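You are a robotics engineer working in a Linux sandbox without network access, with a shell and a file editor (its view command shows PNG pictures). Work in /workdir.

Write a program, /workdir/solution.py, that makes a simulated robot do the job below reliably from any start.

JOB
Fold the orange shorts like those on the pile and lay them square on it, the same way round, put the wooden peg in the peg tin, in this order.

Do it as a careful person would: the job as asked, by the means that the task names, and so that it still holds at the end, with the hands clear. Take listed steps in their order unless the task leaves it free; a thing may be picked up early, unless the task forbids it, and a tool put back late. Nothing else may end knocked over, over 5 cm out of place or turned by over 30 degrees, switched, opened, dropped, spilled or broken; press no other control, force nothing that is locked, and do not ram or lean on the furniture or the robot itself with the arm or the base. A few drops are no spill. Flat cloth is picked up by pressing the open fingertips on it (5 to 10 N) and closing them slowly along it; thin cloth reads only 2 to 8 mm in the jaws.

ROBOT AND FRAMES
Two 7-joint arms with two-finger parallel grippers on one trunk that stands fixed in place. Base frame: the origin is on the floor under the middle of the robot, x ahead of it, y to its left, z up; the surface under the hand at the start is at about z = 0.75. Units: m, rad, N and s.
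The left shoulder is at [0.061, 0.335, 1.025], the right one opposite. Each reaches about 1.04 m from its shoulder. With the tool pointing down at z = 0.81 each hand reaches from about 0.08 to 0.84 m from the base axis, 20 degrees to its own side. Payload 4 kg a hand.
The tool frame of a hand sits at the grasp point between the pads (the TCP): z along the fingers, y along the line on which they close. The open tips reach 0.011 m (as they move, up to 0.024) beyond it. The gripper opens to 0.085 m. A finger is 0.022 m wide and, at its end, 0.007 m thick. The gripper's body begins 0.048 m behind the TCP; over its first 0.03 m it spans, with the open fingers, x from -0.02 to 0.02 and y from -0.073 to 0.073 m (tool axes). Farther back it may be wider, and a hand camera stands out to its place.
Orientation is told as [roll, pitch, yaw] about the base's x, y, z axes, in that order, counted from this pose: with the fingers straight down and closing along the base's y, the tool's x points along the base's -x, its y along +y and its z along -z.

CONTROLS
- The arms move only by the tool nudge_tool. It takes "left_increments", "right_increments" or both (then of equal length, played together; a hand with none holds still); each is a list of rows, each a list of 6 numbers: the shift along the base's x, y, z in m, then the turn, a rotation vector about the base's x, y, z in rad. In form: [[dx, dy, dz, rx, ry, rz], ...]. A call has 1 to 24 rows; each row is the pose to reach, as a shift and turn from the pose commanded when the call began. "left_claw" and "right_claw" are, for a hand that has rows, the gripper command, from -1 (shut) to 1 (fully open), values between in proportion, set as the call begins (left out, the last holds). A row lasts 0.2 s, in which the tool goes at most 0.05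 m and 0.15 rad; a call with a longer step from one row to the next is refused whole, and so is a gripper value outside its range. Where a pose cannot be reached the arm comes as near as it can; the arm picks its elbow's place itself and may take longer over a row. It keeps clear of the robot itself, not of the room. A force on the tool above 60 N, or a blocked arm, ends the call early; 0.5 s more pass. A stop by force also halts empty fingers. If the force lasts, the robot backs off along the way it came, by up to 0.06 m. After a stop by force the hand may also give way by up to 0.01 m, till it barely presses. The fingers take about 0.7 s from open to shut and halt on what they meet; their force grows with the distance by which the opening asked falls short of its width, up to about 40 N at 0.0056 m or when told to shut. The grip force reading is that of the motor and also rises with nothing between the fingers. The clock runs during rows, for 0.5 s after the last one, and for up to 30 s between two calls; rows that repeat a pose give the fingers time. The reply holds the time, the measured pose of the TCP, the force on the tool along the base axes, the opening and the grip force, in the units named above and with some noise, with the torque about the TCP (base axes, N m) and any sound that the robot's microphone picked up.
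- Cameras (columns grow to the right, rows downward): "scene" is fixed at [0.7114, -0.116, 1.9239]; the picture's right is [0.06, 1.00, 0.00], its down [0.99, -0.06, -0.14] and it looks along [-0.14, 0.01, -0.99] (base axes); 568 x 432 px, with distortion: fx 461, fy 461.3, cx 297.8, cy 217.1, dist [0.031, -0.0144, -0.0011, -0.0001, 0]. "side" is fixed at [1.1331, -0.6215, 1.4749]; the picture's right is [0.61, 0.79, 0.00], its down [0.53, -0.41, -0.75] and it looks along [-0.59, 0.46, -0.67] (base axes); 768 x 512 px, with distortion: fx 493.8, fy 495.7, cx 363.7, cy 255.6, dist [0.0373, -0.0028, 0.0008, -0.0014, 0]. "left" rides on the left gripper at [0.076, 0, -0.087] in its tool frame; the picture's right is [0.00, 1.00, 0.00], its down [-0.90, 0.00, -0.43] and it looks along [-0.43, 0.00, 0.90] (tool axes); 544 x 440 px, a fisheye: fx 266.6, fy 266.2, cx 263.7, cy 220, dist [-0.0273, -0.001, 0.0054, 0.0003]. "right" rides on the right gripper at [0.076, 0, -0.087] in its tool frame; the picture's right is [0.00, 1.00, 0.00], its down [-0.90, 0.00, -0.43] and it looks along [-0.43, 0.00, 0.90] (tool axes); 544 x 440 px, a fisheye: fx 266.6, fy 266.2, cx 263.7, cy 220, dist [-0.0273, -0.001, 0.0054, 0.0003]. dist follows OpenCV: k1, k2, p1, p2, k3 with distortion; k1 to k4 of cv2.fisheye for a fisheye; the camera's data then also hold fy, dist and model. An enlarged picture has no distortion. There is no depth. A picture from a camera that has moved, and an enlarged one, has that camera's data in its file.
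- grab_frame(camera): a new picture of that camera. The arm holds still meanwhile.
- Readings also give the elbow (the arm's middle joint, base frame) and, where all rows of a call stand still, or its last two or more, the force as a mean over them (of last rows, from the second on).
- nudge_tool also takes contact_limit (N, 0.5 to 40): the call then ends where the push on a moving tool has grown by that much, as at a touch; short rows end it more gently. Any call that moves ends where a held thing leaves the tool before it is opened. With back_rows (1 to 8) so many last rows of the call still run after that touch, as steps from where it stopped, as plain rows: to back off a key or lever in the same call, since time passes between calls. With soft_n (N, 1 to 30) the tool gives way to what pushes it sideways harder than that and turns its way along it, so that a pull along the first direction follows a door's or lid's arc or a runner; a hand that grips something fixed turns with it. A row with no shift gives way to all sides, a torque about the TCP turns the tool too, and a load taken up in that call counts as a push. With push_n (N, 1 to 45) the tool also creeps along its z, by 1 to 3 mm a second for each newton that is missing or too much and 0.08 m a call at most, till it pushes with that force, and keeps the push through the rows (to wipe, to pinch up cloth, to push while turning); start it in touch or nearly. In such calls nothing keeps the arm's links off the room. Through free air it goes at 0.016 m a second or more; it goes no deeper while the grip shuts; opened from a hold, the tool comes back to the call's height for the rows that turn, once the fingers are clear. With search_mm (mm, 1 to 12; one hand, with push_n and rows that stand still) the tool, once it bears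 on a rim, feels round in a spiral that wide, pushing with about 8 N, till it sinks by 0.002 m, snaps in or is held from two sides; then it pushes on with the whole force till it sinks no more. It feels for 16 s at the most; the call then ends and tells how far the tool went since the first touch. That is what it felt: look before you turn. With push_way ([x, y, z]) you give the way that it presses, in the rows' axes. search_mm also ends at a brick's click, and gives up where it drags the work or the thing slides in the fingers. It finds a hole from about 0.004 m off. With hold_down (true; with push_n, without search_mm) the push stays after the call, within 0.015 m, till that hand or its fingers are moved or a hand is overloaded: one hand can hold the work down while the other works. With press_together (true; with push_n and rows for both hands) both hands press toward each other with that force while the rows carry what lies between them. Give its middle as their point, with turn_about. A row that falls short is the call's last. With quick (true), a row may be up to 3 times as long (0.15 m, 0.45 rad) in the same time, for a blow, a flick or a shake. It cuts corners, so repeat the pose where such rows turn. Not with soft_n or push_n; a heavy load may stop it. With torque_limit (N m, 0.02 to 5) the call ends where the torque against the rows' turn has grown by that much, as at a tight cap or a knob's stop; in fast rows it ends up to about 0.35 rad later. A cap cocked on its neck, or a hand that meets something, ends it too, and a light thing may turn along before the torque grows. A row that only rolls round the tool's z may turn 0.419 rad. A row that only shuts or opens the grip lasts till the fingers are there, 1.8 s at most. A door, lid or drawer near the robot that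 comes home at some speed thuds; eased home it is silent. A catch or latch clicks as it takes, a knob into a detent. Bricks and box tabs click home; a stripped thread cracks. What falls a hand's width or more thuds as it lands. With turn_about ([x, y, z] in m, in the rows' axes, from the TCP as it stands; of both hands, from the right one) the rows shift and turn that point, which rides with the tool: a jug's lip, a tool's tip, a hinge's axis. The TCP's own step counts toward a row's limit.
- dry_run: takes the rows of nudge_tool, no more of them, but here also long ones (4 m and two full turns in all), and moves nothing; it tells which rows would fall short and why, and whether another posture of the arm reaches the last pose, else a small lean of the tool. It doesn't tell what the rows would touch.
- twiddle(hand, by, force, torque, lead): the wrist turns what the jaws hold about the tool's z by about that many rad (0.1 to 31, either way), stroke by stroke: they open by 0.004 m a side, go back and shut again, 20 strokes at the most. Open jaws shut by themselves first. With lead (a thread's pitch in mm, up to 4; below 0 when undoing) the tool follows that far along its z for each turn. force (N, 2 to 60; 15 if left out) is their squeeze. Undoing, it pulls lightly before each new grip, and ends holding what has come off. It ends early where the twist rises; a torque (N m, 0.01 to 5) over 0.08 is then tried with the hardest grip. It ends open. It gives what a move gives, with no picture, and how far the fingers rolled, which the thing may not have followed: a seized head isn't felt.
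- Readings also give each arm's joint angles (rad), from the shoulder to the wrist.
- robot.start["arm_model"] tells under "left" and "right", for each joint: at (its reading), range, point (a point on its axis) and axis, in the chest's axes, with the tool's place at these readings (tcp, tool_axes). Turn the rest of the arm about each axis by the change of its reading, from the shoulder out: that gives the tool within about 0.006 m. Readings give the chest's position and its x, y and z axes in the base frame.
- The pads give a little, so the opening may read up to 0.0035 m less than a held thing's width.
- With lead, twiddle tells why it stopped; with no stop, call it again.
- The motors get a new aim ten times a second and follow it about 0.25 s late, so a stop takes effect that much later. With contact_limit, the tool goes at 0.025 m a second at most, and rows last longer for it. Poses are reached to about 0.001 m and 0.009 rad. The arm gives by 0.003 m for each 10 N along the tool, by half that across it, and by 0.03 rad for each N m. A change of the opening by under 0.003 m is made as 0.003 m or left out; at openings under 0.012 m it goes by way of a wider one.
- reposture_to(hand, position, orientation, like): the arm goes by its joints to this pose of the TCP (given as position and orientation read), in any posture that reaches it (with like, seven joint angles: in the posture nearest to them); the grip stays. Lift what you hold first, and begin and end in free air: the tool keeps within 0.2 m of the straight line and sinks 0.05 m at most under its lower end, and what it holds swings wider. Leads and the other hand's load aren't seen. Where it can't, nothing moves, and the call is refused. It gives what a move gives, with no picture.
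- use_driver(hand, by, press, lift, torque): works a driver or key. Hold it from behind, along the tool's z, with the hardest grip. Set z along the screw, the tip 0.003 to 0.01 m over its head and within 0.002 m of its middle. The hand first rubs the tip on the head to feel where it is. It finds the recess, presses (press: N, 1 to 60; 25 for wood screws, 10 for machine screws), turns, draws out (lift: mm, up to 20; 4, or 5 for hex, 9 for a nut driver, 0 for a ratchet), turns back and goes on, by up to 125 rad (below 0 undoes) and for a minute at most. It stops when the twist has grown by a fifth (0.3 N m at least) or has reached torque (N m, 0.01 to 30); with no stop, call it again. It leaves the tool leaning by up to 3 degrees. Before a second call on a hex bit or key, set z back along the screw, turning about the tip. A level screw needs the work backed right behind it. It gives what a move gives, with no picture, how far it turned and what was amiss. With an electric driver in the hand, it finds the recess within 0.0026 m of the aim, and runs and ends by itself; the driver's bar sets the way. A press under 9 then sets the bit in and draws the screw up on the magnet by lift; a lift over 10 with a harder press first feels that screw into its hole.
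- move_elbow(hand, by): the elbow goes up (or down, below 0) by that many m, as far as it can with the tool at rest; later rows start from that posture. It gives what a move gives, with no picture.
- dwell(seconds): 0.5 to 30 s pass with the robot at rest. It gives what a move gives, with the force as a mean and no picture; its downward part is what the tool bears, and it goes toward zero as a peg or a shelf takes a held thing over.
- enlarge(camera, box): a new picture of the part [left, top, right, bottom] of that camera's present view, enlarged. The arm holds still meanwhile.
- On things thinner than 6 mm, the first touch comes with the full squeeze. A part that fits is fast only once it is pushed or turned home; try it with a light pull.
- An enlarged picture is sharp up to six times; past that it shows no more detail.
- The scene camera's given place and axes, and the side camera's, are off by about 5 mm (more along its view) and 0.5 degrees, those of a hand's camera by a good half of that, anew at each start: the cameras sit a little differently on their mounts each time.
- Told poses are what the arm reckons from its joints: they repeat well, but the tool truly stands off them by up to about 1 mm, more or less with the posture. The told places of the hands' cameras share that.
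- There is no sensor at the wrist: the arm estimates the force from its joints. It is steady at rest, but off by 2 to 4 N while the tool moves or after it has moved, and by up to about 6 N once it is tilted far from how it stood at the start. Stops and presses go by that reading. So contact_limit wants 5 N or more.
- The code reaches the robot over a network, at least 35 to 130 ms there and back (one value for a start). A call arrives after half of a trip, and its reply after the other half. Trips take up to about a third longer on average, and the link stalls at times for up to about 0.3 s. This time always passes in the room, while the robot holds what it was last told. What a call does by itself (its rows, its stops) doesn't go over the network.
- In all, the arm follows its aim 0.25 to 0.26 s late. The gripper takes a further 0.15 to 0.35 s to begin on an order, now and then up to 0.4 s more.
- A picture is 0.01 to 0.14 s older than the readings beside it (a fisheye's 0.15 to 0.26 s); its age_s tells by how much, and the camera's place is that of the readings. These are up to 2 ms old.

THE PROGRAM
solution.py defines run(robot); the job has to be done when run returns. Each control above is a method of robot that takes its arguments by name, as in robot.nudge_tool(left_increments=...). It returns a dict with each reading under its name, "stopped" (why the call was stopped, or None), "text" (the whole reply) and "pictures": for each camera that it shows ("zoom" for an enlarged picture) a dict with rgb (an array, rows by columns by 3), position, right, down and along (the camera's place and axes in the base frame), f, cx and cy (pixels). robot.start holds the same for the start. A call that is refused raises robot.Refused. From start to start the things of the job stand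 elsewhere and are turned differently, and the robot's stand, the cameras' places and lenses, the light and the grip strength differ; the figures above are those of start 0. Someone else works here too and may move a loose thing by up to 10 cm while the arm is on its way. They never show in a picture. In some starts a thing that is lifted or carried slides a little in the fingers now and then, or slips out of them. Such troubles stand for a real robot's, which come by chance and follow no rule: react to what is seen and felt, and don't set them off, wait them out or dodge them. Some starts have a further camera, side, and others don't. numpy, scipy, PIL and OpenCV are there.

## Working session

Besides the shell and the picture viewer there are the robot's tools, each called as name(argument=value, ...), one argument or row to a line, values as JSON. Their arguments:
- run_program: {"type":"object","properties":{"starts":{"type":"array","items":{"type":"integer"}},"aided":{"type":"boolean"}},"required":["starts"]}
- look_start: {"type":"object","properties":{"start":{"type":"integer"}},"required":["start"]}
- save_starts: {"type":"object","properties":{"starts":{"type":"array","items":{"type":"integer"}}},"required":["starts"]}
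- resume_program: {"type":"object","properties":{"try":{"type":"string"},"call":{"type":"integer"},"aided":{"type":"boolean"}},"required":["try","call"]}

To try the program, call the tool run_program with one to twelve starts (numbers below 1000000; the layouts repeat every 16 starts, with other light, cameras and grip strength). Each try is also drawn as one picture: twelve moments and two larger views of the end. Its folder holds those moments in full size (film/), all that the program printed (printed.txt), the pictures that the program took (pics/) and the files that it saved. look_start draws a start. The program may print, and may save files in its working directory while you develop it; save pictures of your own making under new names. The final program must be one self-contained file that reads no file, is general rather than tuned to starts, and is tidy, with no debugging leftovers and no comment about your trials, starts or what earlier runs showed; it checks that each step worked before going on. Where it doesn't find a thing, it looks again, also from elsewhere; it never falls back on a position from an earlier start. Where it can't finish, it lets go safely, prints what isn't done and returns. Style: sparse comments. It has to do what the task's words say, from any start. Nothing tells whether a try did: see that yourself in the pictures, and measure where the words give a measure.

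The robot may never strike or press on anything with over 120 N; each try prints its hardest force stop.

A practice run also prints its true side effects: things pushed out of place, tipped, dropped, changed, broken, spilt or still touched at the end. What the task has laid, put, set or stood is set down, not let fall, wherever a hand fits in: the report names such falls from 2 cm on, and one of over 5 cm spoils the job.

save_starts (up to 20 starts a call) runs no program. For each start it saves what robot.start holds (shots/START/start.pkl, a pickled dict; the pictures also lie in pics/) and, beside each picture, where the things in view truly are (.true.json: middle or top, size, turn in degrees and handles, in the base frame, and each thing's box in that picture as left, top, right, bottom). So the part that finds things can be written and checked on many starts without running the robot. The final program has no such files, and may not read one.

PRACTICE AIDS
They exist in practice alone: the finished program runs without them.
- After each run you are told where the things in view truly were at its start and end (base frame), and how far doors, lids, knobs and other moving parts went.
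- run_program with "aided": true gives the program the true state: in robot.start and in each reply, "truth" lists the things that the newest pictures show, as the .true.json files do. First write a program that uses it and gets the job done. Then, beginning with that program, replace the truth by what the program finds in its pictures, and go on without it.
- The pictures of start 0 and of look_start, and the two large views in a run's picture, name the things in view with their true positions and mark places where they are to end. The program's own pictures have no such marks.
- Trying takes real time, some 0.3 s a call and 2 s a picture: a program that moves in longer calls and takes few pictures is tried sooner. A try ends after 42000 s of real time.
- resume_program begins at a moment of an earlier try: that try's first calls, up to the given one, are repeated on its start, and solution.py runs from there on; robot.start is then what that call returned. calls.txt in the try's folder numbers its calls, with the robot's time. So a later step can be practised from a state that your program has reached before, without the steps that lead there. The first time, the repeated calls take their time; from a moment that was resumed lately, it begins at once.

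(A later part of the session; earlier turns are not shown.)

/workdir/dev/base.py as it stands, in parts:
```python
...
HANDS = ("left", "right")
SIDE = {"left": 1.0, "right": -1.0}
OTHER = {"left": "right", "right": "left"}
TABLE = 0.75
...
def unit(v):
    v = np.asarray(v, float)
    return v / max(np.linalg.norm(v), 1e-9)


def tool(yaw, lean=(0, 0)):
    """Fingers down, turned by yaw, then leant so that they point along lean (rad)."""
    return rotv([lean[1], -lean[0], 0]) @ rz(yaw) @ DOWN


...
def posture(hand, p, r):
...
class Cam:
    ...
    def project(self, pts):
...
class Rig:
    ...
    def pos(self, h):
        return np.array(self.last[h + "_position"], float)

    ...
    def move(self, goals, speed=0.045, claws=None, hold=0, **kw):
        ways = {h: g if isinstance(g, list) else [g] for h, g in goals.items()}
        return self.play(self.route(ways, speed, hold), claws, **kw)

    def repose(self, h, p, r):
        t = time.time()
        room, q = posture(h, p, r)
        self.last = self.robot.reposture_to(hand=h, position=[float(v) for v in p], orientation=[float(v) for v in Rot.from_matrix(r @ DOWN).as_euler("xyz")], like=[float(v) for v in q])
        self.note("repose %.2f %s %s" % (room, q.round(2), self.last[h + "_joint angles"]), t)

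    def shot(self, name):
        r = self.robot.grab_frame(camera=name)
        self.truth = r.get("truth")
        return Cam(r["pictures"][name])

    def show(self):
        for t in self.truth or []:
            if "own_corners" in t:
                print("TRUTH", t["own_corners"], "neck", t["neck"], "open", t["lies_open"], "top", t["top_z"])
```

View /tmp/s.png

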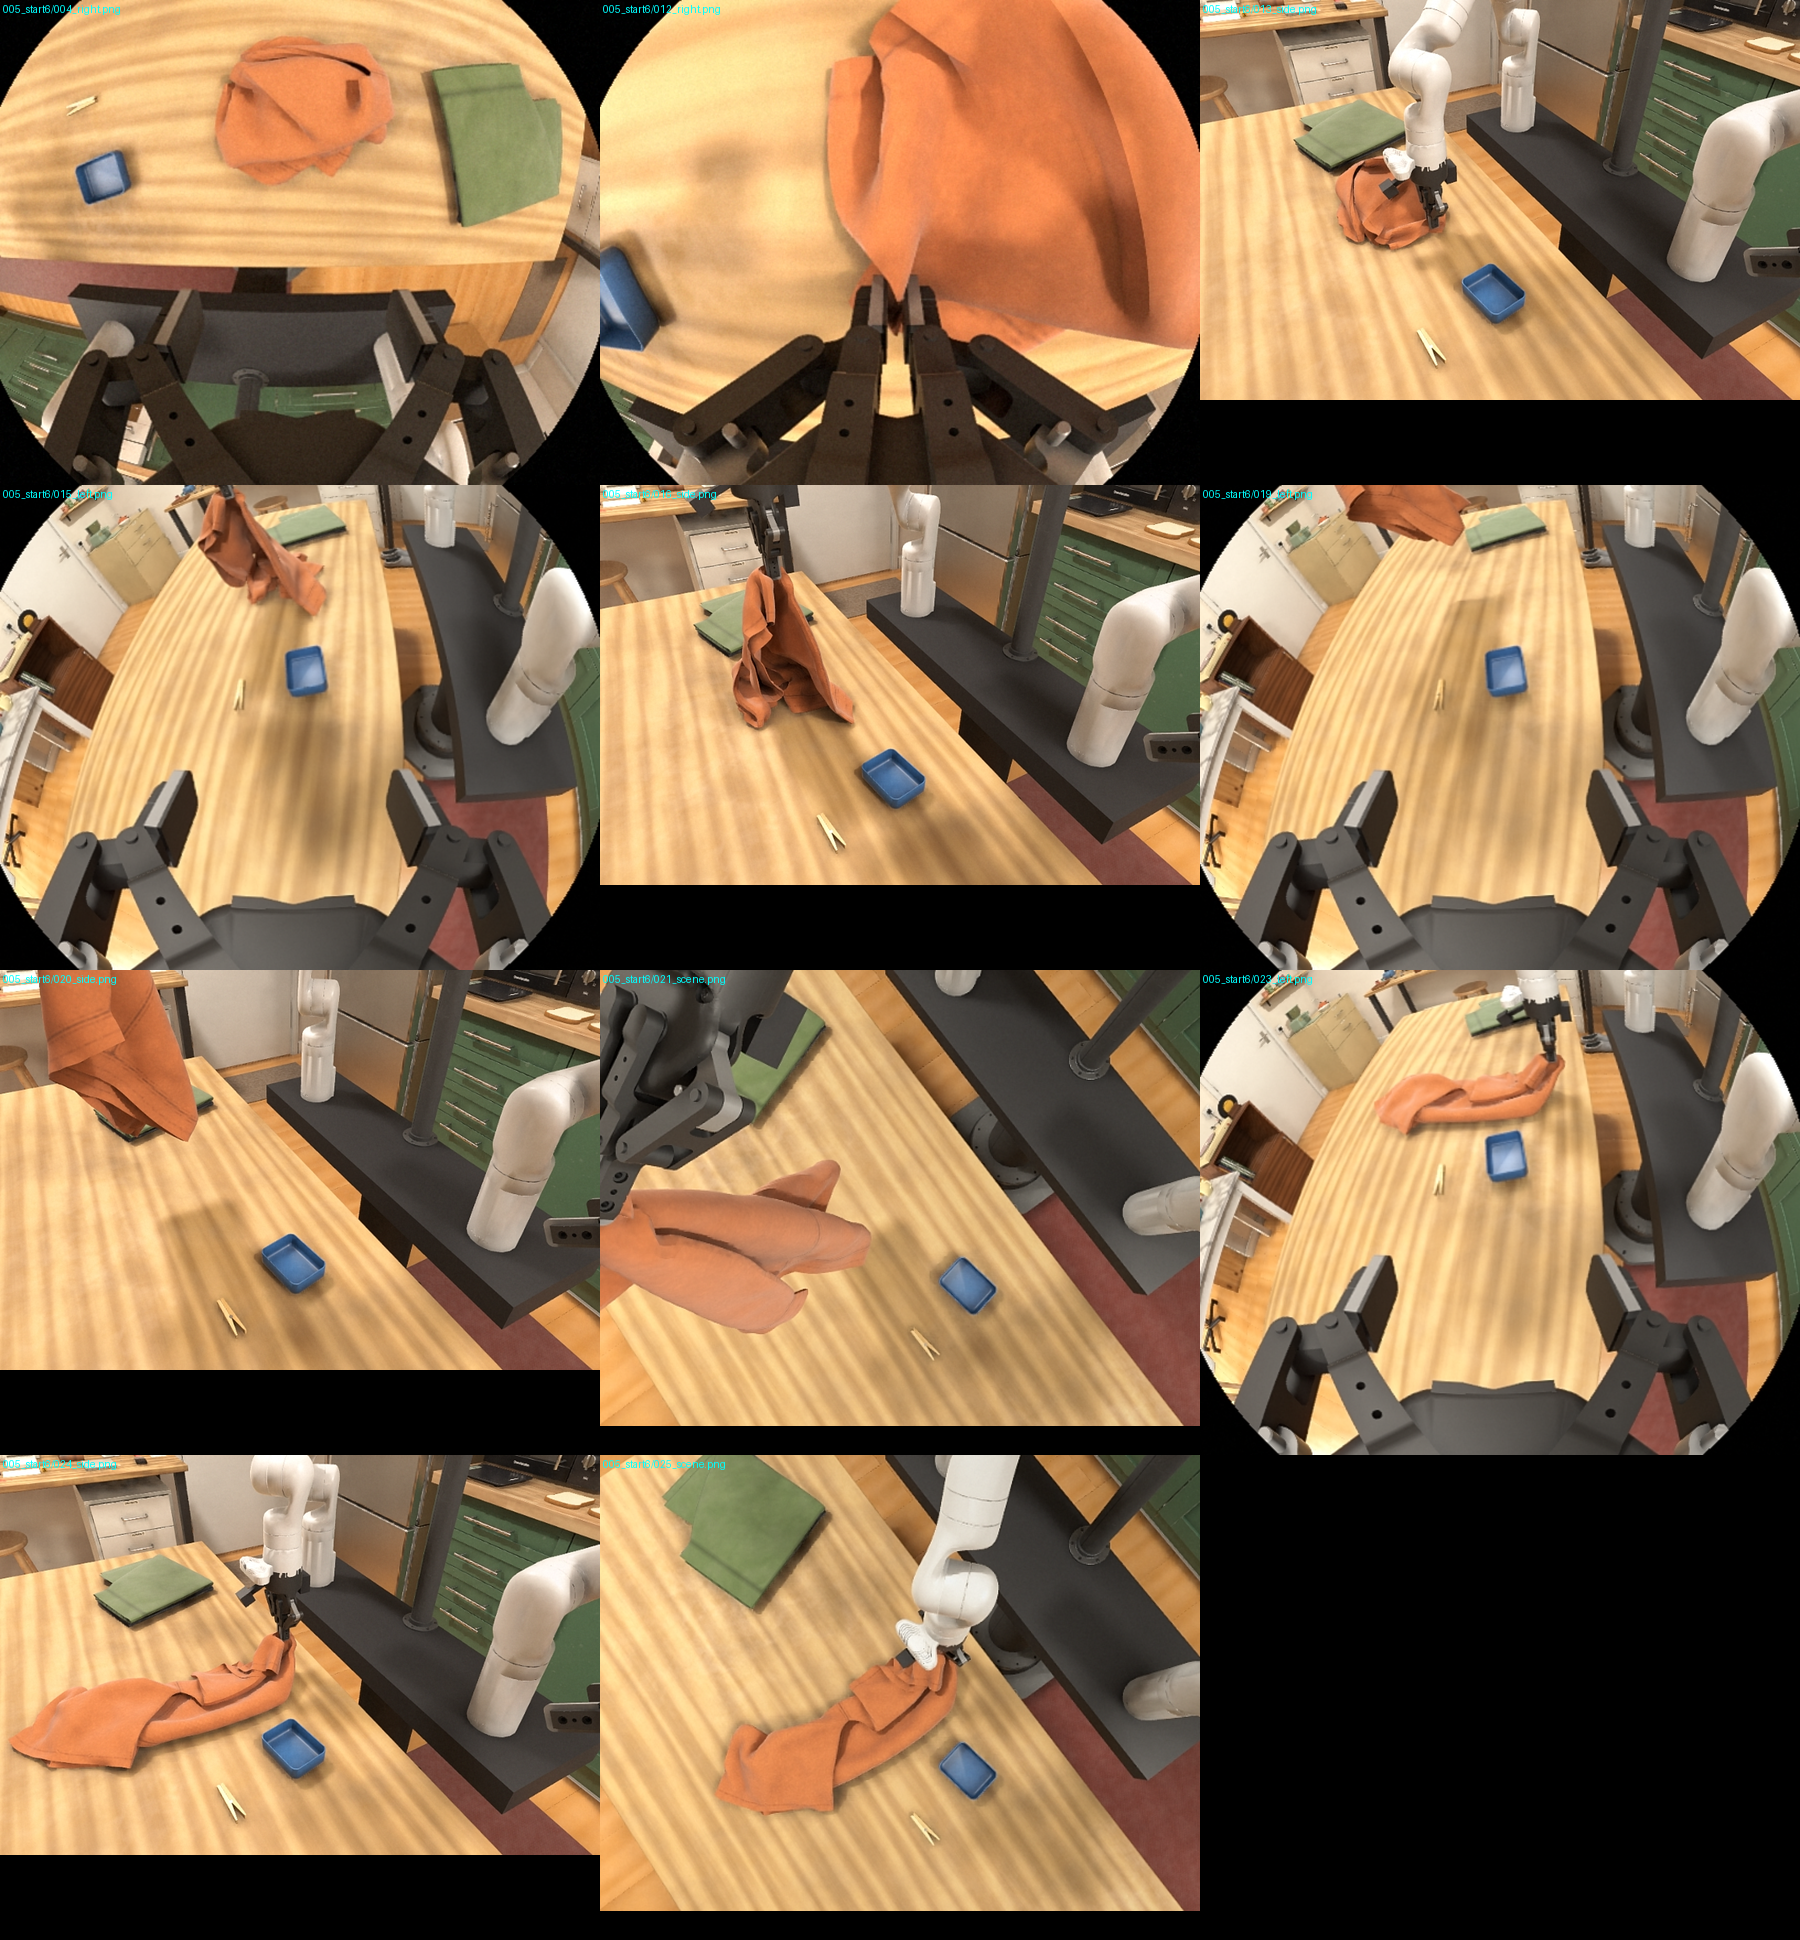

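```bash
cd /workdir; cat > dev/t2.py <<'EOF'
import sys; sys.path.insert(0,'/workdir/dev')
from base import *
import pickle,json,glob
np.set_printoptions(precision=2,suppress=True,linewidth=220)
def feat(c):
    l=np.log(c+4.); return np.array([l[0]-l[1],l[1]-l[2]])
for i in range(16):
    s=pickle.load(open(f'shots/{i}/start.pkl','rb'))
    th={}
    for f in glob.glob(f'shots/{i}/pics/*.true.json'):
        for t in json.load(open(f))['things']:
            if 'centre' in t and (t['name'] not in th or t['centre'][2]>th[t['name']][2]): th[t['name']]=t['centre']
    th['table']=[0.55,0.15 if th['orange walking shorts'][1]<-0.3 else th['wooden peg'][1]-0.1,0.75]
    for cn in ('right','left'):
        c=Cam(s['pictures'][cn]); out=[]
        for n in ['orange walking shorts','table','folded shorts','peg tin']:
            if n not in th: continue
            u,v=c.project(th[n]).round().astype(int)
            if 8<u<536 and 8<v<260:
                col=np.median(c.rgb[v-6:v+7,u-6:u+7].reshape(-1,3),0); out.append(f"{n[:6]} {col.astype(int)} {feat(col)}")
        print(i,cn[0],*out,sep=' | ')
EOF
python3 dev/t2.py
```

```text
0 | r | table [228 199 136] [0.13 0.37] | folded [128 145  95] [-0.12  0.41] | peg ti [105 144 185] [-0.31 -0.24]
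0 | l | table [250 206 139] [0.19 0.38] | folded [152 159 112] [-0.04  0.34] | peg ti [110 151 195] [-0.31 -0.25]
1 | r | orange [220 141  86] [0.43 0.48] | peg ti [105 143 186] [-0.3  -0.26]
1 | l | orange [197 114  67] [0.53 0.51] | table [235 192 131] [0.2  0.37] | peg ti [ 98 134 173] [-0.3  -0.25]
2 | r | table [241 204 146] [0.16 0.33] | folded [136 149  98] [-0.09  0.41] | peg ti [151 178 218] [-0.16 -0.2 ]
2 | l | table [250 202 141] [0.21 0.35] | peg ti [130 158 197] [-0.19 -0.22]
3 | r | table [251 197 131] [0.24 0.4 ] | folded [120 126  78] [-0.05  0.46] | peg ti [158 168 189] [-0.06 -0.12]
3 | l | table [210 163 104] [0.25 0.44] | peg ti [126 149 174] [-0.16 -0.15]
4 | r | orange [195 123  78] [0.45 0.44] | table [188 154 105] [0.19 0.37] | peg ti [116 146 189] [-0.22 -0.25]
4 | l | orange [233 142  90] [0.48 0.44] | table [242 201 152] [0.18 0.27] | peg ti [132 169 222] [-0.24 -0.27]
5 | r | table [252 198 135] [0.24 0.37] | folded [125 133  86] [-0.06  0.42] | peg ti [179 185 204] [-0.03 -0.1 ]
5 | l | table [255 213 147] [0.18 0.36] | peg ti [182 207 247] [-0.13 -0.17]
6 | r | orange [200 110  63] [0.58 0.53] | table [254 201 133] [0.23 0.4 ] | peg ti [134 160 195] [-0.17 -0.19]
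6 | l | orange [154  83  48] [0.6  0.51] | table [255 217 150] [0.16 0.36] | peg ti [112 157 209] [-0.33 -0.28]
7 | r | orange [224 129  74] [0.54 0.53] | table [229 177 114] [0.25 0.43] | peg ti [116 141 172] [-0.19 -0.19]
7 | l | orange [222 131  78] [0.52 0.5 ] | table [251 199 132] [0.23 0.4 ] | peg ti [ 96 132 174] [-0.31 -0.27]
8 | r | orange [236 143  88] [0.49 0.47] | table [251 214 155] [0.16 0.32] | peg ti [150 174 212] [-0.14 -0.19]
8 | l | orange [212 130  81] [0.48 0.46] | table [216 176 124] [0.2  0.34] | peg ti [ 85 124 171] [-0.36 -0.31]
9 | r | orange [255 173 113] [0.38 0.41] | table [254 214 149] [0.17 0.35] | peg ti [149 178 218] [-0.17 -0.2 ]
9 | l | orange [218 131  83] [0.5  0.44] | table [244 206 152] [0.17 0.3 ] | peg ti [ 95 140 194] [-0.37 -0.32]
10 | r | orange [223 127  78] [0.55 0.47] | table [233 181 127] [0.25 0.35] | folded [150 152 105] [-0.01  0.36] | peg ti [166 173 199] [-0.04 -0.14]
10 | l | orange [170  90  54] [0.62 0.48] | table [254 212 149] [0.18 0.34] | peg ti [ 93 123 165] [-0.27 -0.29]
11 | r | table [255 235 177] [0.08 0.28] | folded [138 153 106] [-0.1   0.36]
11 | l | table [254 222 158] [0.13 0.33] | peg ti [114 154 207] [-0.29 -0.29]
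12 | r | table [255 226 162] [0.12 0.33] | folded [148 152  97] [-0.03  0.43] | peg ti [162 183 213] [-0.12 -0.15]
12 | l | table [250 211 145] [0.17 0.37] | peg ti [121 155 192] [-0.24 -0.21]
13 | r | table [208 168 120] [0.21 0.33] | folded [111 121  80] [-0.08  0.4 ]
13 | l | table [238 192 133] [0.21 0.36] | peg ti [157 178 211] [-0.12 -0.17]
14 | r | table [228 180 125] [0.23 0.36] | folded [121 130  84] [-0.07  0.42]
14 | l | table [229 182 124] [0.23 0.37] | peg ti [166 182 207] [-0.09 -0.13]
15 | r | table [218 181 130] [0.18 0.32] | folded [104 117  80] [-0.11  0.36] | peg ti [ 78  92 113] [-0.16 -0.2 ]
15 | l | table [242 190 125] [0.24 0.41] | peg ti [195 211 234] [-0.08 -0.1 ]
```

```bash
cd /workdir; cat >> dev/base.py <<'EOF'


RES = 0.0025
X0, X1, Y0, Y1 = 0.15, 1.15, -0.9, 0.9
GRID = np.stack(np.meshgrid(np.arange(X0, X1, RES), np.arange(Y0, Y1, RES), indexing="ij"), -1)


def reach(h, p, yaw, least=0.0, room=0.15):
    out = unit(np.array(p[:2]) - [0.06, 0.33 * SIDE[h]])
    best = None
    for a in np.arange(least, 1.6, 0.05):
        r = tool(yaw, out * a)
        m = posture(h, p, r)[0]
        if m >= room:
            return r
        if best is None or m > best[0]:
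            best = m, r
    return best[1]


def chroma(rgb):
    l = np.log(cv2.GaussianBlur(rgb.astype(np.float32), (0, 0), 0.7) + 4)
    return l[..., 0] - l[..., 1], l[..., 1] - l[..., 2], l[..., 1]


def top_view(cam, z=TABLE):
    uv = cam.project(np.dstack([GRID, np.full(GRID.shape[:2], z)])).astype(np.float32)
    return cv2.remap(cam.rgb, uv[..., 0], uv[..., 1], cv2.INTER_LINEAR)


def largest(mask):
    n, lab, st, _ = cv2.connectedComponentsWithStats(mask.astype(np.uint8))
    return lab == 1 + np.argmax(st[1:, 4]) if n > 1 else np.zeros(mask.shape, bool)


def orange(rgb):
    rg, gb, g = chroma(rgb)
    score = rg - 0.6 * gb
    wood = (g > 4.4) & (gb > 0.2) & (gb < 0.55) & (rg > 0.03) & (rg < 0.33)
    base = np.median(score[wood]) if wood.any() else 0.0
    m = (score > base + 0.11) & (gb > 0.25) & (rg > 0.25) & (g > 3.0)
    m = cv2.morphologyEx(m.astype(np.uint8), cv2.MORPH_OPEN, np.ones((3, 3)))
    return cv2.morphologyEx(m, cv2.MORPH_CLOSE, np.ones((5, 5))) > 0


def pinch(g, spots, gap=0.05, force=6):
    g.move({h: (p - 0.06 * r[:, 2], r) for h, (p, r) in spots.items()}, claws={h: gap / 0.0425 - 1 for h in spots})
    g.move({h: (p - 0.028 * r[:, 2], r) for h, (p, r) in spots.items()}, speed=0.02)
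    g.move({h: (None, None) for h in spots}, hold=1, push_n=force)
    g.move({h: (None, None) for h in spots}, hold=3, claws={h: -1 for h in spots}, push_n=force)
EOF
cat > solution.py <<'EOF'
import sys; sys.path.insert(0,'/workdir/dev')
from base import *
PI=np.pi
def save(name,img,m=None):
    img=img.copy()
    if m is not None: cv2.drawContours(img,cv2.findContours(m.astype(np.uint8),cv2.RETR_LIST,cv2.CHAIN_APPROX_NONE)[0],-1,(0,255,0),1)
    cv2.imwrite(name+'.png',img[...,::-1])

def run(robot):
    t0=time.time()
    g = Rig(robot)
    g.repose("left",[0.45,0.4,1.15],tool(PI))
    g.repose("right",[0.47,-0.2,1.25],tool(PI,(0.3,0)))
    v=top_view(g.shot("right")); g.show(); m=largest(orange(v)); save('v0',v,m)
    d=cv2.distanceTransform(m.astype(np.uint8),cv2.DIST_L2,5)
    c=GRID.reshape(-1,2)[np.argmax(d)]
    p=np.r_[c,TABLE]
    out=c-[0.06,-0.33]; yaw=PI+np.arctan2(out[1],out[0])
    r=reach("right",p+[0,0,0.03],yaw)
    g.move({"right":(p-0.15*r[:,2],r)})
    pinch(g,{"right":(p+[0,0,0.005],r)},0.07)
    X,Y=0.55,-0.05
    h="right"
    q=g.pos(h); q[2]=1.25
    g.move({h:[(q,reach(h,q,PI,0.4)),([X,Y,1.5],reach(h,[X,Y,1.5],PI,1.2))]},hold=2)
    for k in range(2):
        o=OTHER[h]; s=SIDE[h]
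        g.shot("side"); g.show()
        a=[X,Y,1.36-0.0]; b=[X,Y+s*0.36,1.08]
        g.move({h:[(a,reach(h,a,PI,1.0)),(b,reach(h,b,PI,0.4))]})
        yaw=PI+s*-PI/2*1.0
        yaw=PI-s*PI/2
        g.move({o:([X,Y-s*0.15,1.0],tool(yaw))},claws={o:1})
        v=top_view(g.shot(o)); g.show(); m=largest(orange(v)); save('v%d'%(k+1),v,m)
        pts=GRID[m]; e=pts[:,1]*-s
        tip=pts[e>e.max()-0.005].mean(0)
        near=pts[np.linalg.norm(pts-tip,axis=1)<0.05]
        inward=unit(near.mean(0)-tip)
        p=np.r_[tip+0.022*inward,TABLE]
        print("tip",tip,inward)
        yaw=np.arctan2(inward[1],inward[0])
        pinch(g,{o:(p,tool(yaw))})
        g.shot(o); g.show()
        if k==0:
            a=[X,Y-s*0.08,1.2]; b=[X,Y+s*0.25,1.15]
            a2=[X,Y,1.52]; b2=[X,Y+s*0.2,1.1]
            g.move({o:[(a,reach(o,a,PI,0.4)),(a2,reach(o,a2,PI,1.2))],h:[(b,reach(h,b,PI,0.4)),(b2,reach(h,b2,PI,0.4))]})
            g.move({h:[(None,None),(None,None),(None,None),(None,None),([X-0.05,Y+s*0.4,1.15],tool(PI))]},claws={h:1},hold=3)
            h=o
    a={k:[X+0.05,Y+SIDE[k]*0.29,1.35] for k in HANDS}
    g.move({k:(a[k],tool(PI,(1.0,0))) for k in HANDS},hold=2)
    g.shot("side"); g.shot("scene"); g.show()
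    g.move({k:(np.array(a[k])+[0,SIDE[k]*0.08,0],None) for k in HANDS},contact_limit=5)
    g.shot("side"); g.shot("scene"); g.show()
    y={k:g.pos(k)[1]-SIDE[k]*0.01 for k in HANDS}
    g.move({k:[([0.85,y[k],1.2],tool(PI,(1.0,0))),([0.45,y[k],0.8],tool(PI))] for k in HANDS})
    g.move({k:[(None,None)]*4+[([0.45,y[k],1.2],tool(PI,(0.3,0)))] for k in HANDS},claws={k:1 for k in HANDS})
    for k in HANDS:
        v=top_view(g.shot(k)); g.show(); m=largest(orange(v)); save('v9'+k,v,m)
    print("total real",time.time()-t0)
EOF
```

```text
(no output)
```

run_program(
  starts=[9,2,4],
  aided=true,
)

```text
start 9: the program ran to its end; ended at 83 s after 39 calls; force stops 0; side effects: walk shorts is still touched; picture: runs/006_start9/film.png
truly, at the start (base frame, m): orange walking shorts middle [0.473, 0.003, 0.782], its own corners (two of the hem, then the upper outer ends) [[0.418, 0.024, 0.751], [0.435, -0.105, 0.751], [0.553, -0.117, 0.752], [0.569, 0.034, 0.753]], the middle of its top edge [0.498, -0.074, 0.752], 18% lying open; wooden peg middle [0.519, 0.359, 0.755], turned 131.0 degrees; peg tin top [0.301, 0.343, 0.754], turned -91.0 degrees; peg tin middle [0.301, 0.343, 0.765], turned -91.0 degrees
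truly, at the end (base frame, m): orange walking shorts middle [0.647, -0.401, 0.785], its own corners (two of the hem, then the upper outer ends) [[0.591, -0.286, 0.784], [0.459, -0.491, 0.791], [0.693, -0.444, 0.765], [0.748, -0.469, 0.752]], the middle of its top edge [0.79, -0.491, 0.76], 29% lying open; wooden peg middle [0.519, 0.359, 0.755], turned 131.0 degrees; peg tin top [0.301, 0.343, 0.754], turned -91.0 degrees; folded shorts middle [0.507, -0.411, 0.774], turned -77.0 degrees; folded shorts middle [0.493, -0.42, 0.758], turned -79.0 degrees; peg tin middle [0.301, 0.343, 0.765], turned -91.0 degrees
547, -0.279, 0.789] open 0.18 top 0.845
nudge 15 real 5.0 clock 55.3 l [0.5505, 0.31, 1.0812] w0.0 F[0.2, 2.8, 1.5] r [0.4997, -0.4502, 1.1503] w85.3 F[0.0, -0.1, 1.4] []
nudge 12 real 3.6 clock 58.2 l [0.5504, 0.3098, 1.0813] w0.0 F[-0.3, 2.4, 2.0] r [0.5505, -0.1993, 0.9999] w85.3 F[0.0, -0.3, 1.1] []
TRUTH [[0.55, -0.274, 0.783], [0.467, -0.3, 0.783], [0.546, -0.329, 0.784], [0.622, -0.288, 0.768]] neck [0.547, -0.279, 0.789] open 0.18 top 0.845
tip [ 0.56194444 -0.36698413] [-0.30970393  0.95083304]
nudge 6 real 9.2 clock 60.1 l [0.5505, 0.3097, 1.0813] w0.0 F[0.0, 1.8, 1.6] r [0.5554, -0.3474, 0.8114] w50.5 F[1.3, 0.5, 4.9] []
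nudge 2 real 15.8 clock 61.2 l [0.5494, 0.3101, 1.082] w0.0 F[-0.2, 2.1, 1.4] r [0.5591, -0.3469, 0.8032] w56.8 F[-6.7, 1.5, 51.0] []
nudge 2 real 25.9 clock 63.0 l [0.5501, 0.3099, 1.0813] w0.0 F[0.1, 2.3, 1.2] r [0.5555, -0.3479, 0.804] w52.5 F[-2.8, -1.8, 16.8] []
nudge 4 real 44.8 clock 65.8 l [0.5504, 0.3099, 1.0811] w0.0 F[0.0, 1.6, 1.2] r [0.5566, -0.3455, 0.8148] w6.7 F[2.3, 1.8, 6.4] []
TRUTH [[0.55, -0.274, 0.783], [0.483, -0.328, 0.784], [0.544, -0.328, 0.783], [0.622, -0.288, 0.767]] neck [0.547, -0.28, 0.786] open 0.17 top 0.839
nudge 14 real 56.5 clock 70.1 l [0.6005, 0.2398, 1.349] w0.0 F[0.7, 4.0, 1.5] r [0.5976, -0.3407, 1.3473] w4.9 F[2.7, -0.1, -0.2] []
TRUTH [[0.594, -0.292, 0.784], [0.625, -0.385, 1.273], [0.5, -0.328, 1.051], [0.702, -0.394, 0.797]] neck [0.577, -0.387, 0.932] open 0.12 top 1.365
nudge 2 real 46.0 clock 74.0 l [0.5991, 0.3203, 1.3504] w0.0 F[1.1, 5.1, 0.2] r [0.6003, -0.4202, 1.35] w4.9 F[3.0, 0.4, -0.3] []
TRUTH [[0.594, -0.288, 0.784], [0.629, -0.464, 1.275], [0.504, -0.418, 1.053], [0.692, -0.469, 0.797]] neck [0.577, -0.487, 0.937] open 0.13 top 1.367
nudge 20 real 54.9 clock 78.9 l [0.45, 0.3101, 0.7996] w0.0 F[-0.9, 1.1, -1.2] r [0.4618, -0.4103, 0.8146] w5.2 F[14.1, -1.2, 27.4] []
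nudge 13 real 41.5 clock 82.4 l [0.4505, 0.3101, 0.7999] w85.3 F[0.5, 0.8, -0.8] r [0.4626, -0.4107, 0.8185] w84.7 F[0.1, 0.6, 1.1] ["right hand out of reach, approached as far as the arm can: row 1 (row 1: the arm can't take that pose from this posture; short by 0.0 m and 0.052 rad)"]
TRUTH [[0.591, -0.286, 0.784], [0.459, -0.491, 0.791], [0.693, -0.444, 0.765], [0.748, -0.469, 0.752]] neck [0.79, -0.491, 0.76] open 0.29 top 0.834
TRUTH [[0.591, -0.286, 0.784], [0.459, -0.491, 0.791], [0.693, -0.444, 0.765], [0.748, -0.469, 0.752]] neck [0.79, -0.491, 0.76] open 0.29 top 0.834
total real 798.0922496318817

start 2: the program ran to its end; ended at 92 s after 39 calls; force stops 0; side effects: none; picture: runs/006_start2/film.png
truly, at the start (base frame, m): orange walking shorts middle [0.754, -0.431, 0.778], its own corners (two of the hem, then the upper outer ends) [[0.79, -0.455, 0.751], [0.785, -0.362, 0.751], [0.8, -0.349, 0.794], [0.818, -0.476, 0.76]], the middle of its top edge [0.766, -0.349, 0.801], 22% lying open; wooden peg middle [0.521, 0.345, 0.755], turned -44.0 degrees; peg tin top [0.323, 0.295, 0.754], turned -57.0 degrees; folded shorts middle [0.422, -0.451, 0.774], turned -89.0 degrees; peg tin middle [0.323, 0.295, 0.765], turned -57.0 degrees; folded shorts middle [0.404, -0.466, 0.758], turned -91.0 degrees
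truly, at the end (base frame, m): orange walking shorts middle [0.662, -0.394, 0.78], its own corners (two of the hem, then the upper outer ends) [[0.572, -0.475, 0.776], [0.57, -0.475, 0.753], [0.75, -0.338, 0.751], [0.717, -0.312, 0.798]], the middle of its top edge [0.807, -0.392, 0.78], 24% lying open; wooden peg middle [0.521, 0.345, 0.755], turned -44.0 degrees; peg tin top [0.323, 0.295, 0.754], turned -57.0 degrees; folded shorts middle [0.422, -0.451, 0.774], turned -89.0 degrees; folded shorts middle [0.404, -0.466, 0.758], turned -91.0 degrees
] w84.8 F[-1.7, -0.2, 1.2] []
TRUTH [[0.573, -0.277, 0.751], [0.587, -0.317, 0.758], [0.59, -0.189, 0.768], [0.639, -0.172, 0.752]] neck [0.537, -0.159, 0.76] open 0.18 top 0.868
nudge 15 real 4.5 clock 59.3 l [0.5493, 0.3107, 1.0797] w0.0 F[0.1, -2.3, 0.2] r [0.4999, -0.4502, 1.1501] w84.8 F[-1.2, 2.1, 1.7] []
nudge 12 real 3.5 clock 62.3 l [0.5497, 0.3102, 1.0798] w0.0 F[-0.2, -2.0, 0.0] r [0.5502, -0.2002, 1.0] w84.8 F[-0.1, -1.0, 1.1] []
TRUTH [[0.573, -0.277, 0.751], [0.587, -0.317, 0.758], [0.59, -0.189, 0.768], [0.639, -0.172, 0.752]] neck [0.537, -0.159, 0.76] open 0.18 top 0.868
tip [ 0.58907143 -0.39442857] [0.03662484 0.99932909]
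nudge 6 real 7.9 clock 64.2 l [0.5495, 0.3103, 1.0799] w0.0 F[-0.3, -1.7, 0.0] r [0.5906, -0.3731, 0.8104] w49.9 F[-0.8, 0.1, 0.5] []
nudge 2 real 10.0 clock 65.2 l [0.5496, 0.3102, 1.0798] w0.0 F[-0.3, -1.5, -0.1] r [0.5919, -0.372, 0.781] w50.4 F[2.5, 0.0, 5.9] []
nudge 2 real 11.4 clock 66.2 l [0.5496, 0.3103, 1.0798] w0.0 F[-0.4, -1.5, -0.2] r [0.5909, -0.372, 0.7802] w50.9 F[2.2, 0.4, 4.9] []
nudge 4 real 78.3 clock 72.3 l [0.5495, 0.3103, 1.0799] w0.0 F[-0.2, -1.7, -0.1] r [0.5897, -0.3721, 0.7783] w4.0 F[-3.9, 2.5, 6.0] []
TRUTH [[0.573, -0.277, 0.751], [0.587, -0.317, 0.757], [0.59, -0.189, 0.768], [0.639, -0.173, 0.752]] neck [0.537, -0.159, 0.76] open 0.18 top 0.867
nudge 16 real 41.6 clock 76.3 l [0.6005, 0.2391, 1.3498] w0.0 F[-0.4, -0.7, -1.0] r [0.5999, -0.3402, 1.3477] w2.4 F[-0.9, 0.3, -2.3] []
TRUTH [[0.656, -0.404, 1.196], [0.575, -0.383, 0.758], [0.62, -0.258, 0.802], [0.669, -0.266, 1.046]] neck [0.67, -0.349, 0.952] open 0.12 top 1.338
nudge 2 real 24.5 clock 80.3 l [0.5996, 0.3207, 1.3504] w0.0 F[-1.1, -1.7, -1.7] r [0.6002, -0.4196, 1.3493] w2.4 F[-1.3, 1.9, -1.2] []
TRUTH [[0.65, -0.49, 1.199], [0.571, -0.472, 0.76], [0.631, -0.352, 0.802], [0.664, -0.36, 1.043]] neck [0.668, -0.443, 0.955] open 0.11 top 1.34
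nudge 20 real 46.6 clock 85.2 l [0.4497, 0.3101, 0.7999] w0.0 F[0.5, -0.7, -0.5] r [0.4586, -0.4096, 0.8118] w2.4 F[10.5, -0.4, 23.4] []
nudge 13 real 40.8 clock 91.7 l [0.4511, 0.3113, 1.1994] w85.1 F[0.1, -0.4, 0.5] r [0.4406, -0.4094, 1.1881] w85.1 F[-1.8, 1.8, 1.6] []
TRUTH [[0.572, -0.475, 0.776], [0.57, -0.475, 0.753], [0.75, -0.338, 0.751], [0.717, -0.312, 0.798]] neck [0.807, -0.392, 0.78] open 0.24 top 0.828
TRUTH [[0.572, -0.475, 0.776], [0.57, -0.475, 0.753], [0.75, -0.338, 0.751], [0.717, -0.312, 0.798]] neck [0.807, -0.392, 0.78] open 0.24 top 0.828
total real 747.5133879184723

start 4: the program ran to its end; ended at 89 s after 39 calls; force stops 0; side effects: none; picture: runs/006_start4/film.png
truly, at the start (base frame, m): orange walking shorts middle [0.537, 0.026, 0.782], its own corners (two of the hem, then the upper outer ends) [[0.592, 0.006, 0.751], [0.575, 0.135, 0.751], [0.457, 0.147, 0.752], [0.441, -0.004, 0.753]], the middle of its top edge [0.512, 0.103, 0.752], 18% lying open; wooden peg middle [0.572, 0.423, 0.755], turned -163.0 degrees; peg tin top [0.39, 0.439, 0.754], turned -64.0 degrees; peg tin middle [0.39, 0.439, 0.765], turned -64.0 degrees
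truly, at the end (base frame, m): orange walking shorts middle [0.646, -0.422, 0.787], its own corners (two of the hem, then the upper outer ends) [[0.579, -0.328, 0.81], [0.711, -0.37, 0.751], [0.725, -0.476, 0.751], [0.804, -0.465, 0.777]], the middle of its top edge [0.767, -0.354, 0.781], 23% lying open; wooden peg middle [0.572, 0.423, 0.755], turned -163.0 degrees; peg tin top [0.39, 0.439, 0.754], turned -64.0 degrees; folded shorts middle [0.535, -0.295, 0.774], turned -91.0 degrees
508] w85.1 F[0.1, -0.1, -0.4] []
TRUTH [[0.536, -0.249, 0.784], [0.688, -0.186, 0.772], [0.643, -0.179, 0.783], [0.611, -0.256, 0.784]] neck [0.614, -0.234, 0.784] open 0.2 top 0.862
nudge 15 real 4.4 clock 57.6 l [0.5499, 0.3105, 1.0793] w0.0 F[0.4, -1.0, 1.3] r [0.5001, -0.4507, 1.1508] w85.1 F[0.1, 0.3, -0.7] []
nudge 12 real 3.5 clock 60.6 l [0.5503, 0.3099, 1.0799] w0.0 F[0.6, -0.4, 1.6] r [0.55, -0.1991, 0.9995] w85.1 F[-0.3, -0.7, 0.5] []
TRUTH [[0.536, -0.249, 0.784], [0.688, -0.186, 0.772], [0.643, -0.179, 0.783], [0.611, -0.256, 0.784]] neck [0.614, -0.234, 0.784] open 0.2 top 0.862
tip [ 0.53671875 -0.41648438] [0.09830066 0.99515676]
nudge 7 real 12.1 clock 62.9 l [0.5499, 0.31, 1.0803] w0.0 F[0.9, 0.6, -0.1] r [0.5389, -0.3958, 0.8104] w50.4 F[-0.7, -0.4, 1.0] []
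nudge 2 real 24.4 clock 64.8 l [0.5487, 0.3107, 1.0804] w0.0 F[1.1, 0.8, -0.3] r [0.5408, -0.3958, 0.8042] w52.8 F[-7.7, 1.3, 51.4] []
nudge 2 real 21.9 clock 66.5 l [0.5496, 0.3102, 1.0799] w0.0 F[1.0, 0.7, 0.2] r [0.5406, -0.3951, 0.8053] w48.6 F[0.8, -0.7, 11.7] []
nudge 4 real 35.2 clock 68.9 l [0.5497, 0.31, 1.0799] w0.0 F[0.8, 0.6, -0.1] r [0.5383, -0.3938, 0.8089] w7.7 F[-0.9, 0.4, 6.5] []
TRUTH [[0.536, -0.249, 0.784], [0.688, -0.186, 0.772], [0.643, -0.179, 0.783], [0.611, -0.256, 0.783]] neck [0.614, -0.234, 0.783] open 0.2 top 0.861
nudge 16 real 47.4 clock 72.8 l [0.6004, 0.2398, 1.3504] w0.0 F[-0.1, -1.9, 1.6] r [0.5998, -0.3406, 1.3479] w4.9 F[-0.7, 1.4, -2.2] []
TRUTH [[0.665, -0.307, 1.144], [0.506, -0.364, 0.869], [0.564, -0.418, 0.88], [0.629, -0.403, 0.933]] neck [0.562, -0.299, 0.954] open 0.1 top 1.359
nudge 2 real 31.9 clock 76.8 l [0.6, 0.3207, 1.3495] w0.0 F[0.7, -1.9, 0.9] r [0.6003, -0.4192, 1.3496] w4.9 F[-0.8, 1.5, -1.4] []
TRUTH [[0.679, -0.388, 1.153], [0.536, -0.387, 0.869], [0.559, -0.461, 0.877], [0.62, -0.479, 0.934]] neck [0.603, -0.355, 0.959] open 0.09 top 1.361
nudge 20 real 68.0 clock 82.5 l [0.451, 0.3099, 0.8008] w0.0 F[-0.1, 0.8, 1.0] r [0.4633, -0.4096, 0.8157] w4.9 F[14.0, 0.8, 29.8] []
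nudge 13 real 62.1 clock 88.4 l [0.4492, 0.3108, 1.2] w85.1 F[-0.2, 0.2, -1.1] r [0.4371, -0.4087, 1.1846] w84.7 F[-0.1, -0.9, -0.1] []
TRUTH [[0.579, -0.328, 0.81], [0.711, -0.37, 0.751], [0.725, -0.476, 0.751], [0.804, -0.465, 0.777]] neck [0.767, -0.354, 0.781] open 0.23 top 0.837
TRUTH [[0.579, -0.328, 0.81], [0.711, -0.37, 0.751], [0.725, -0.476, 0.751], [0.804, -0.465, 0.777]] neck [0.767, -0.354, 0.781] open 0.23 top 0.837
total real 855.8950250148773
```

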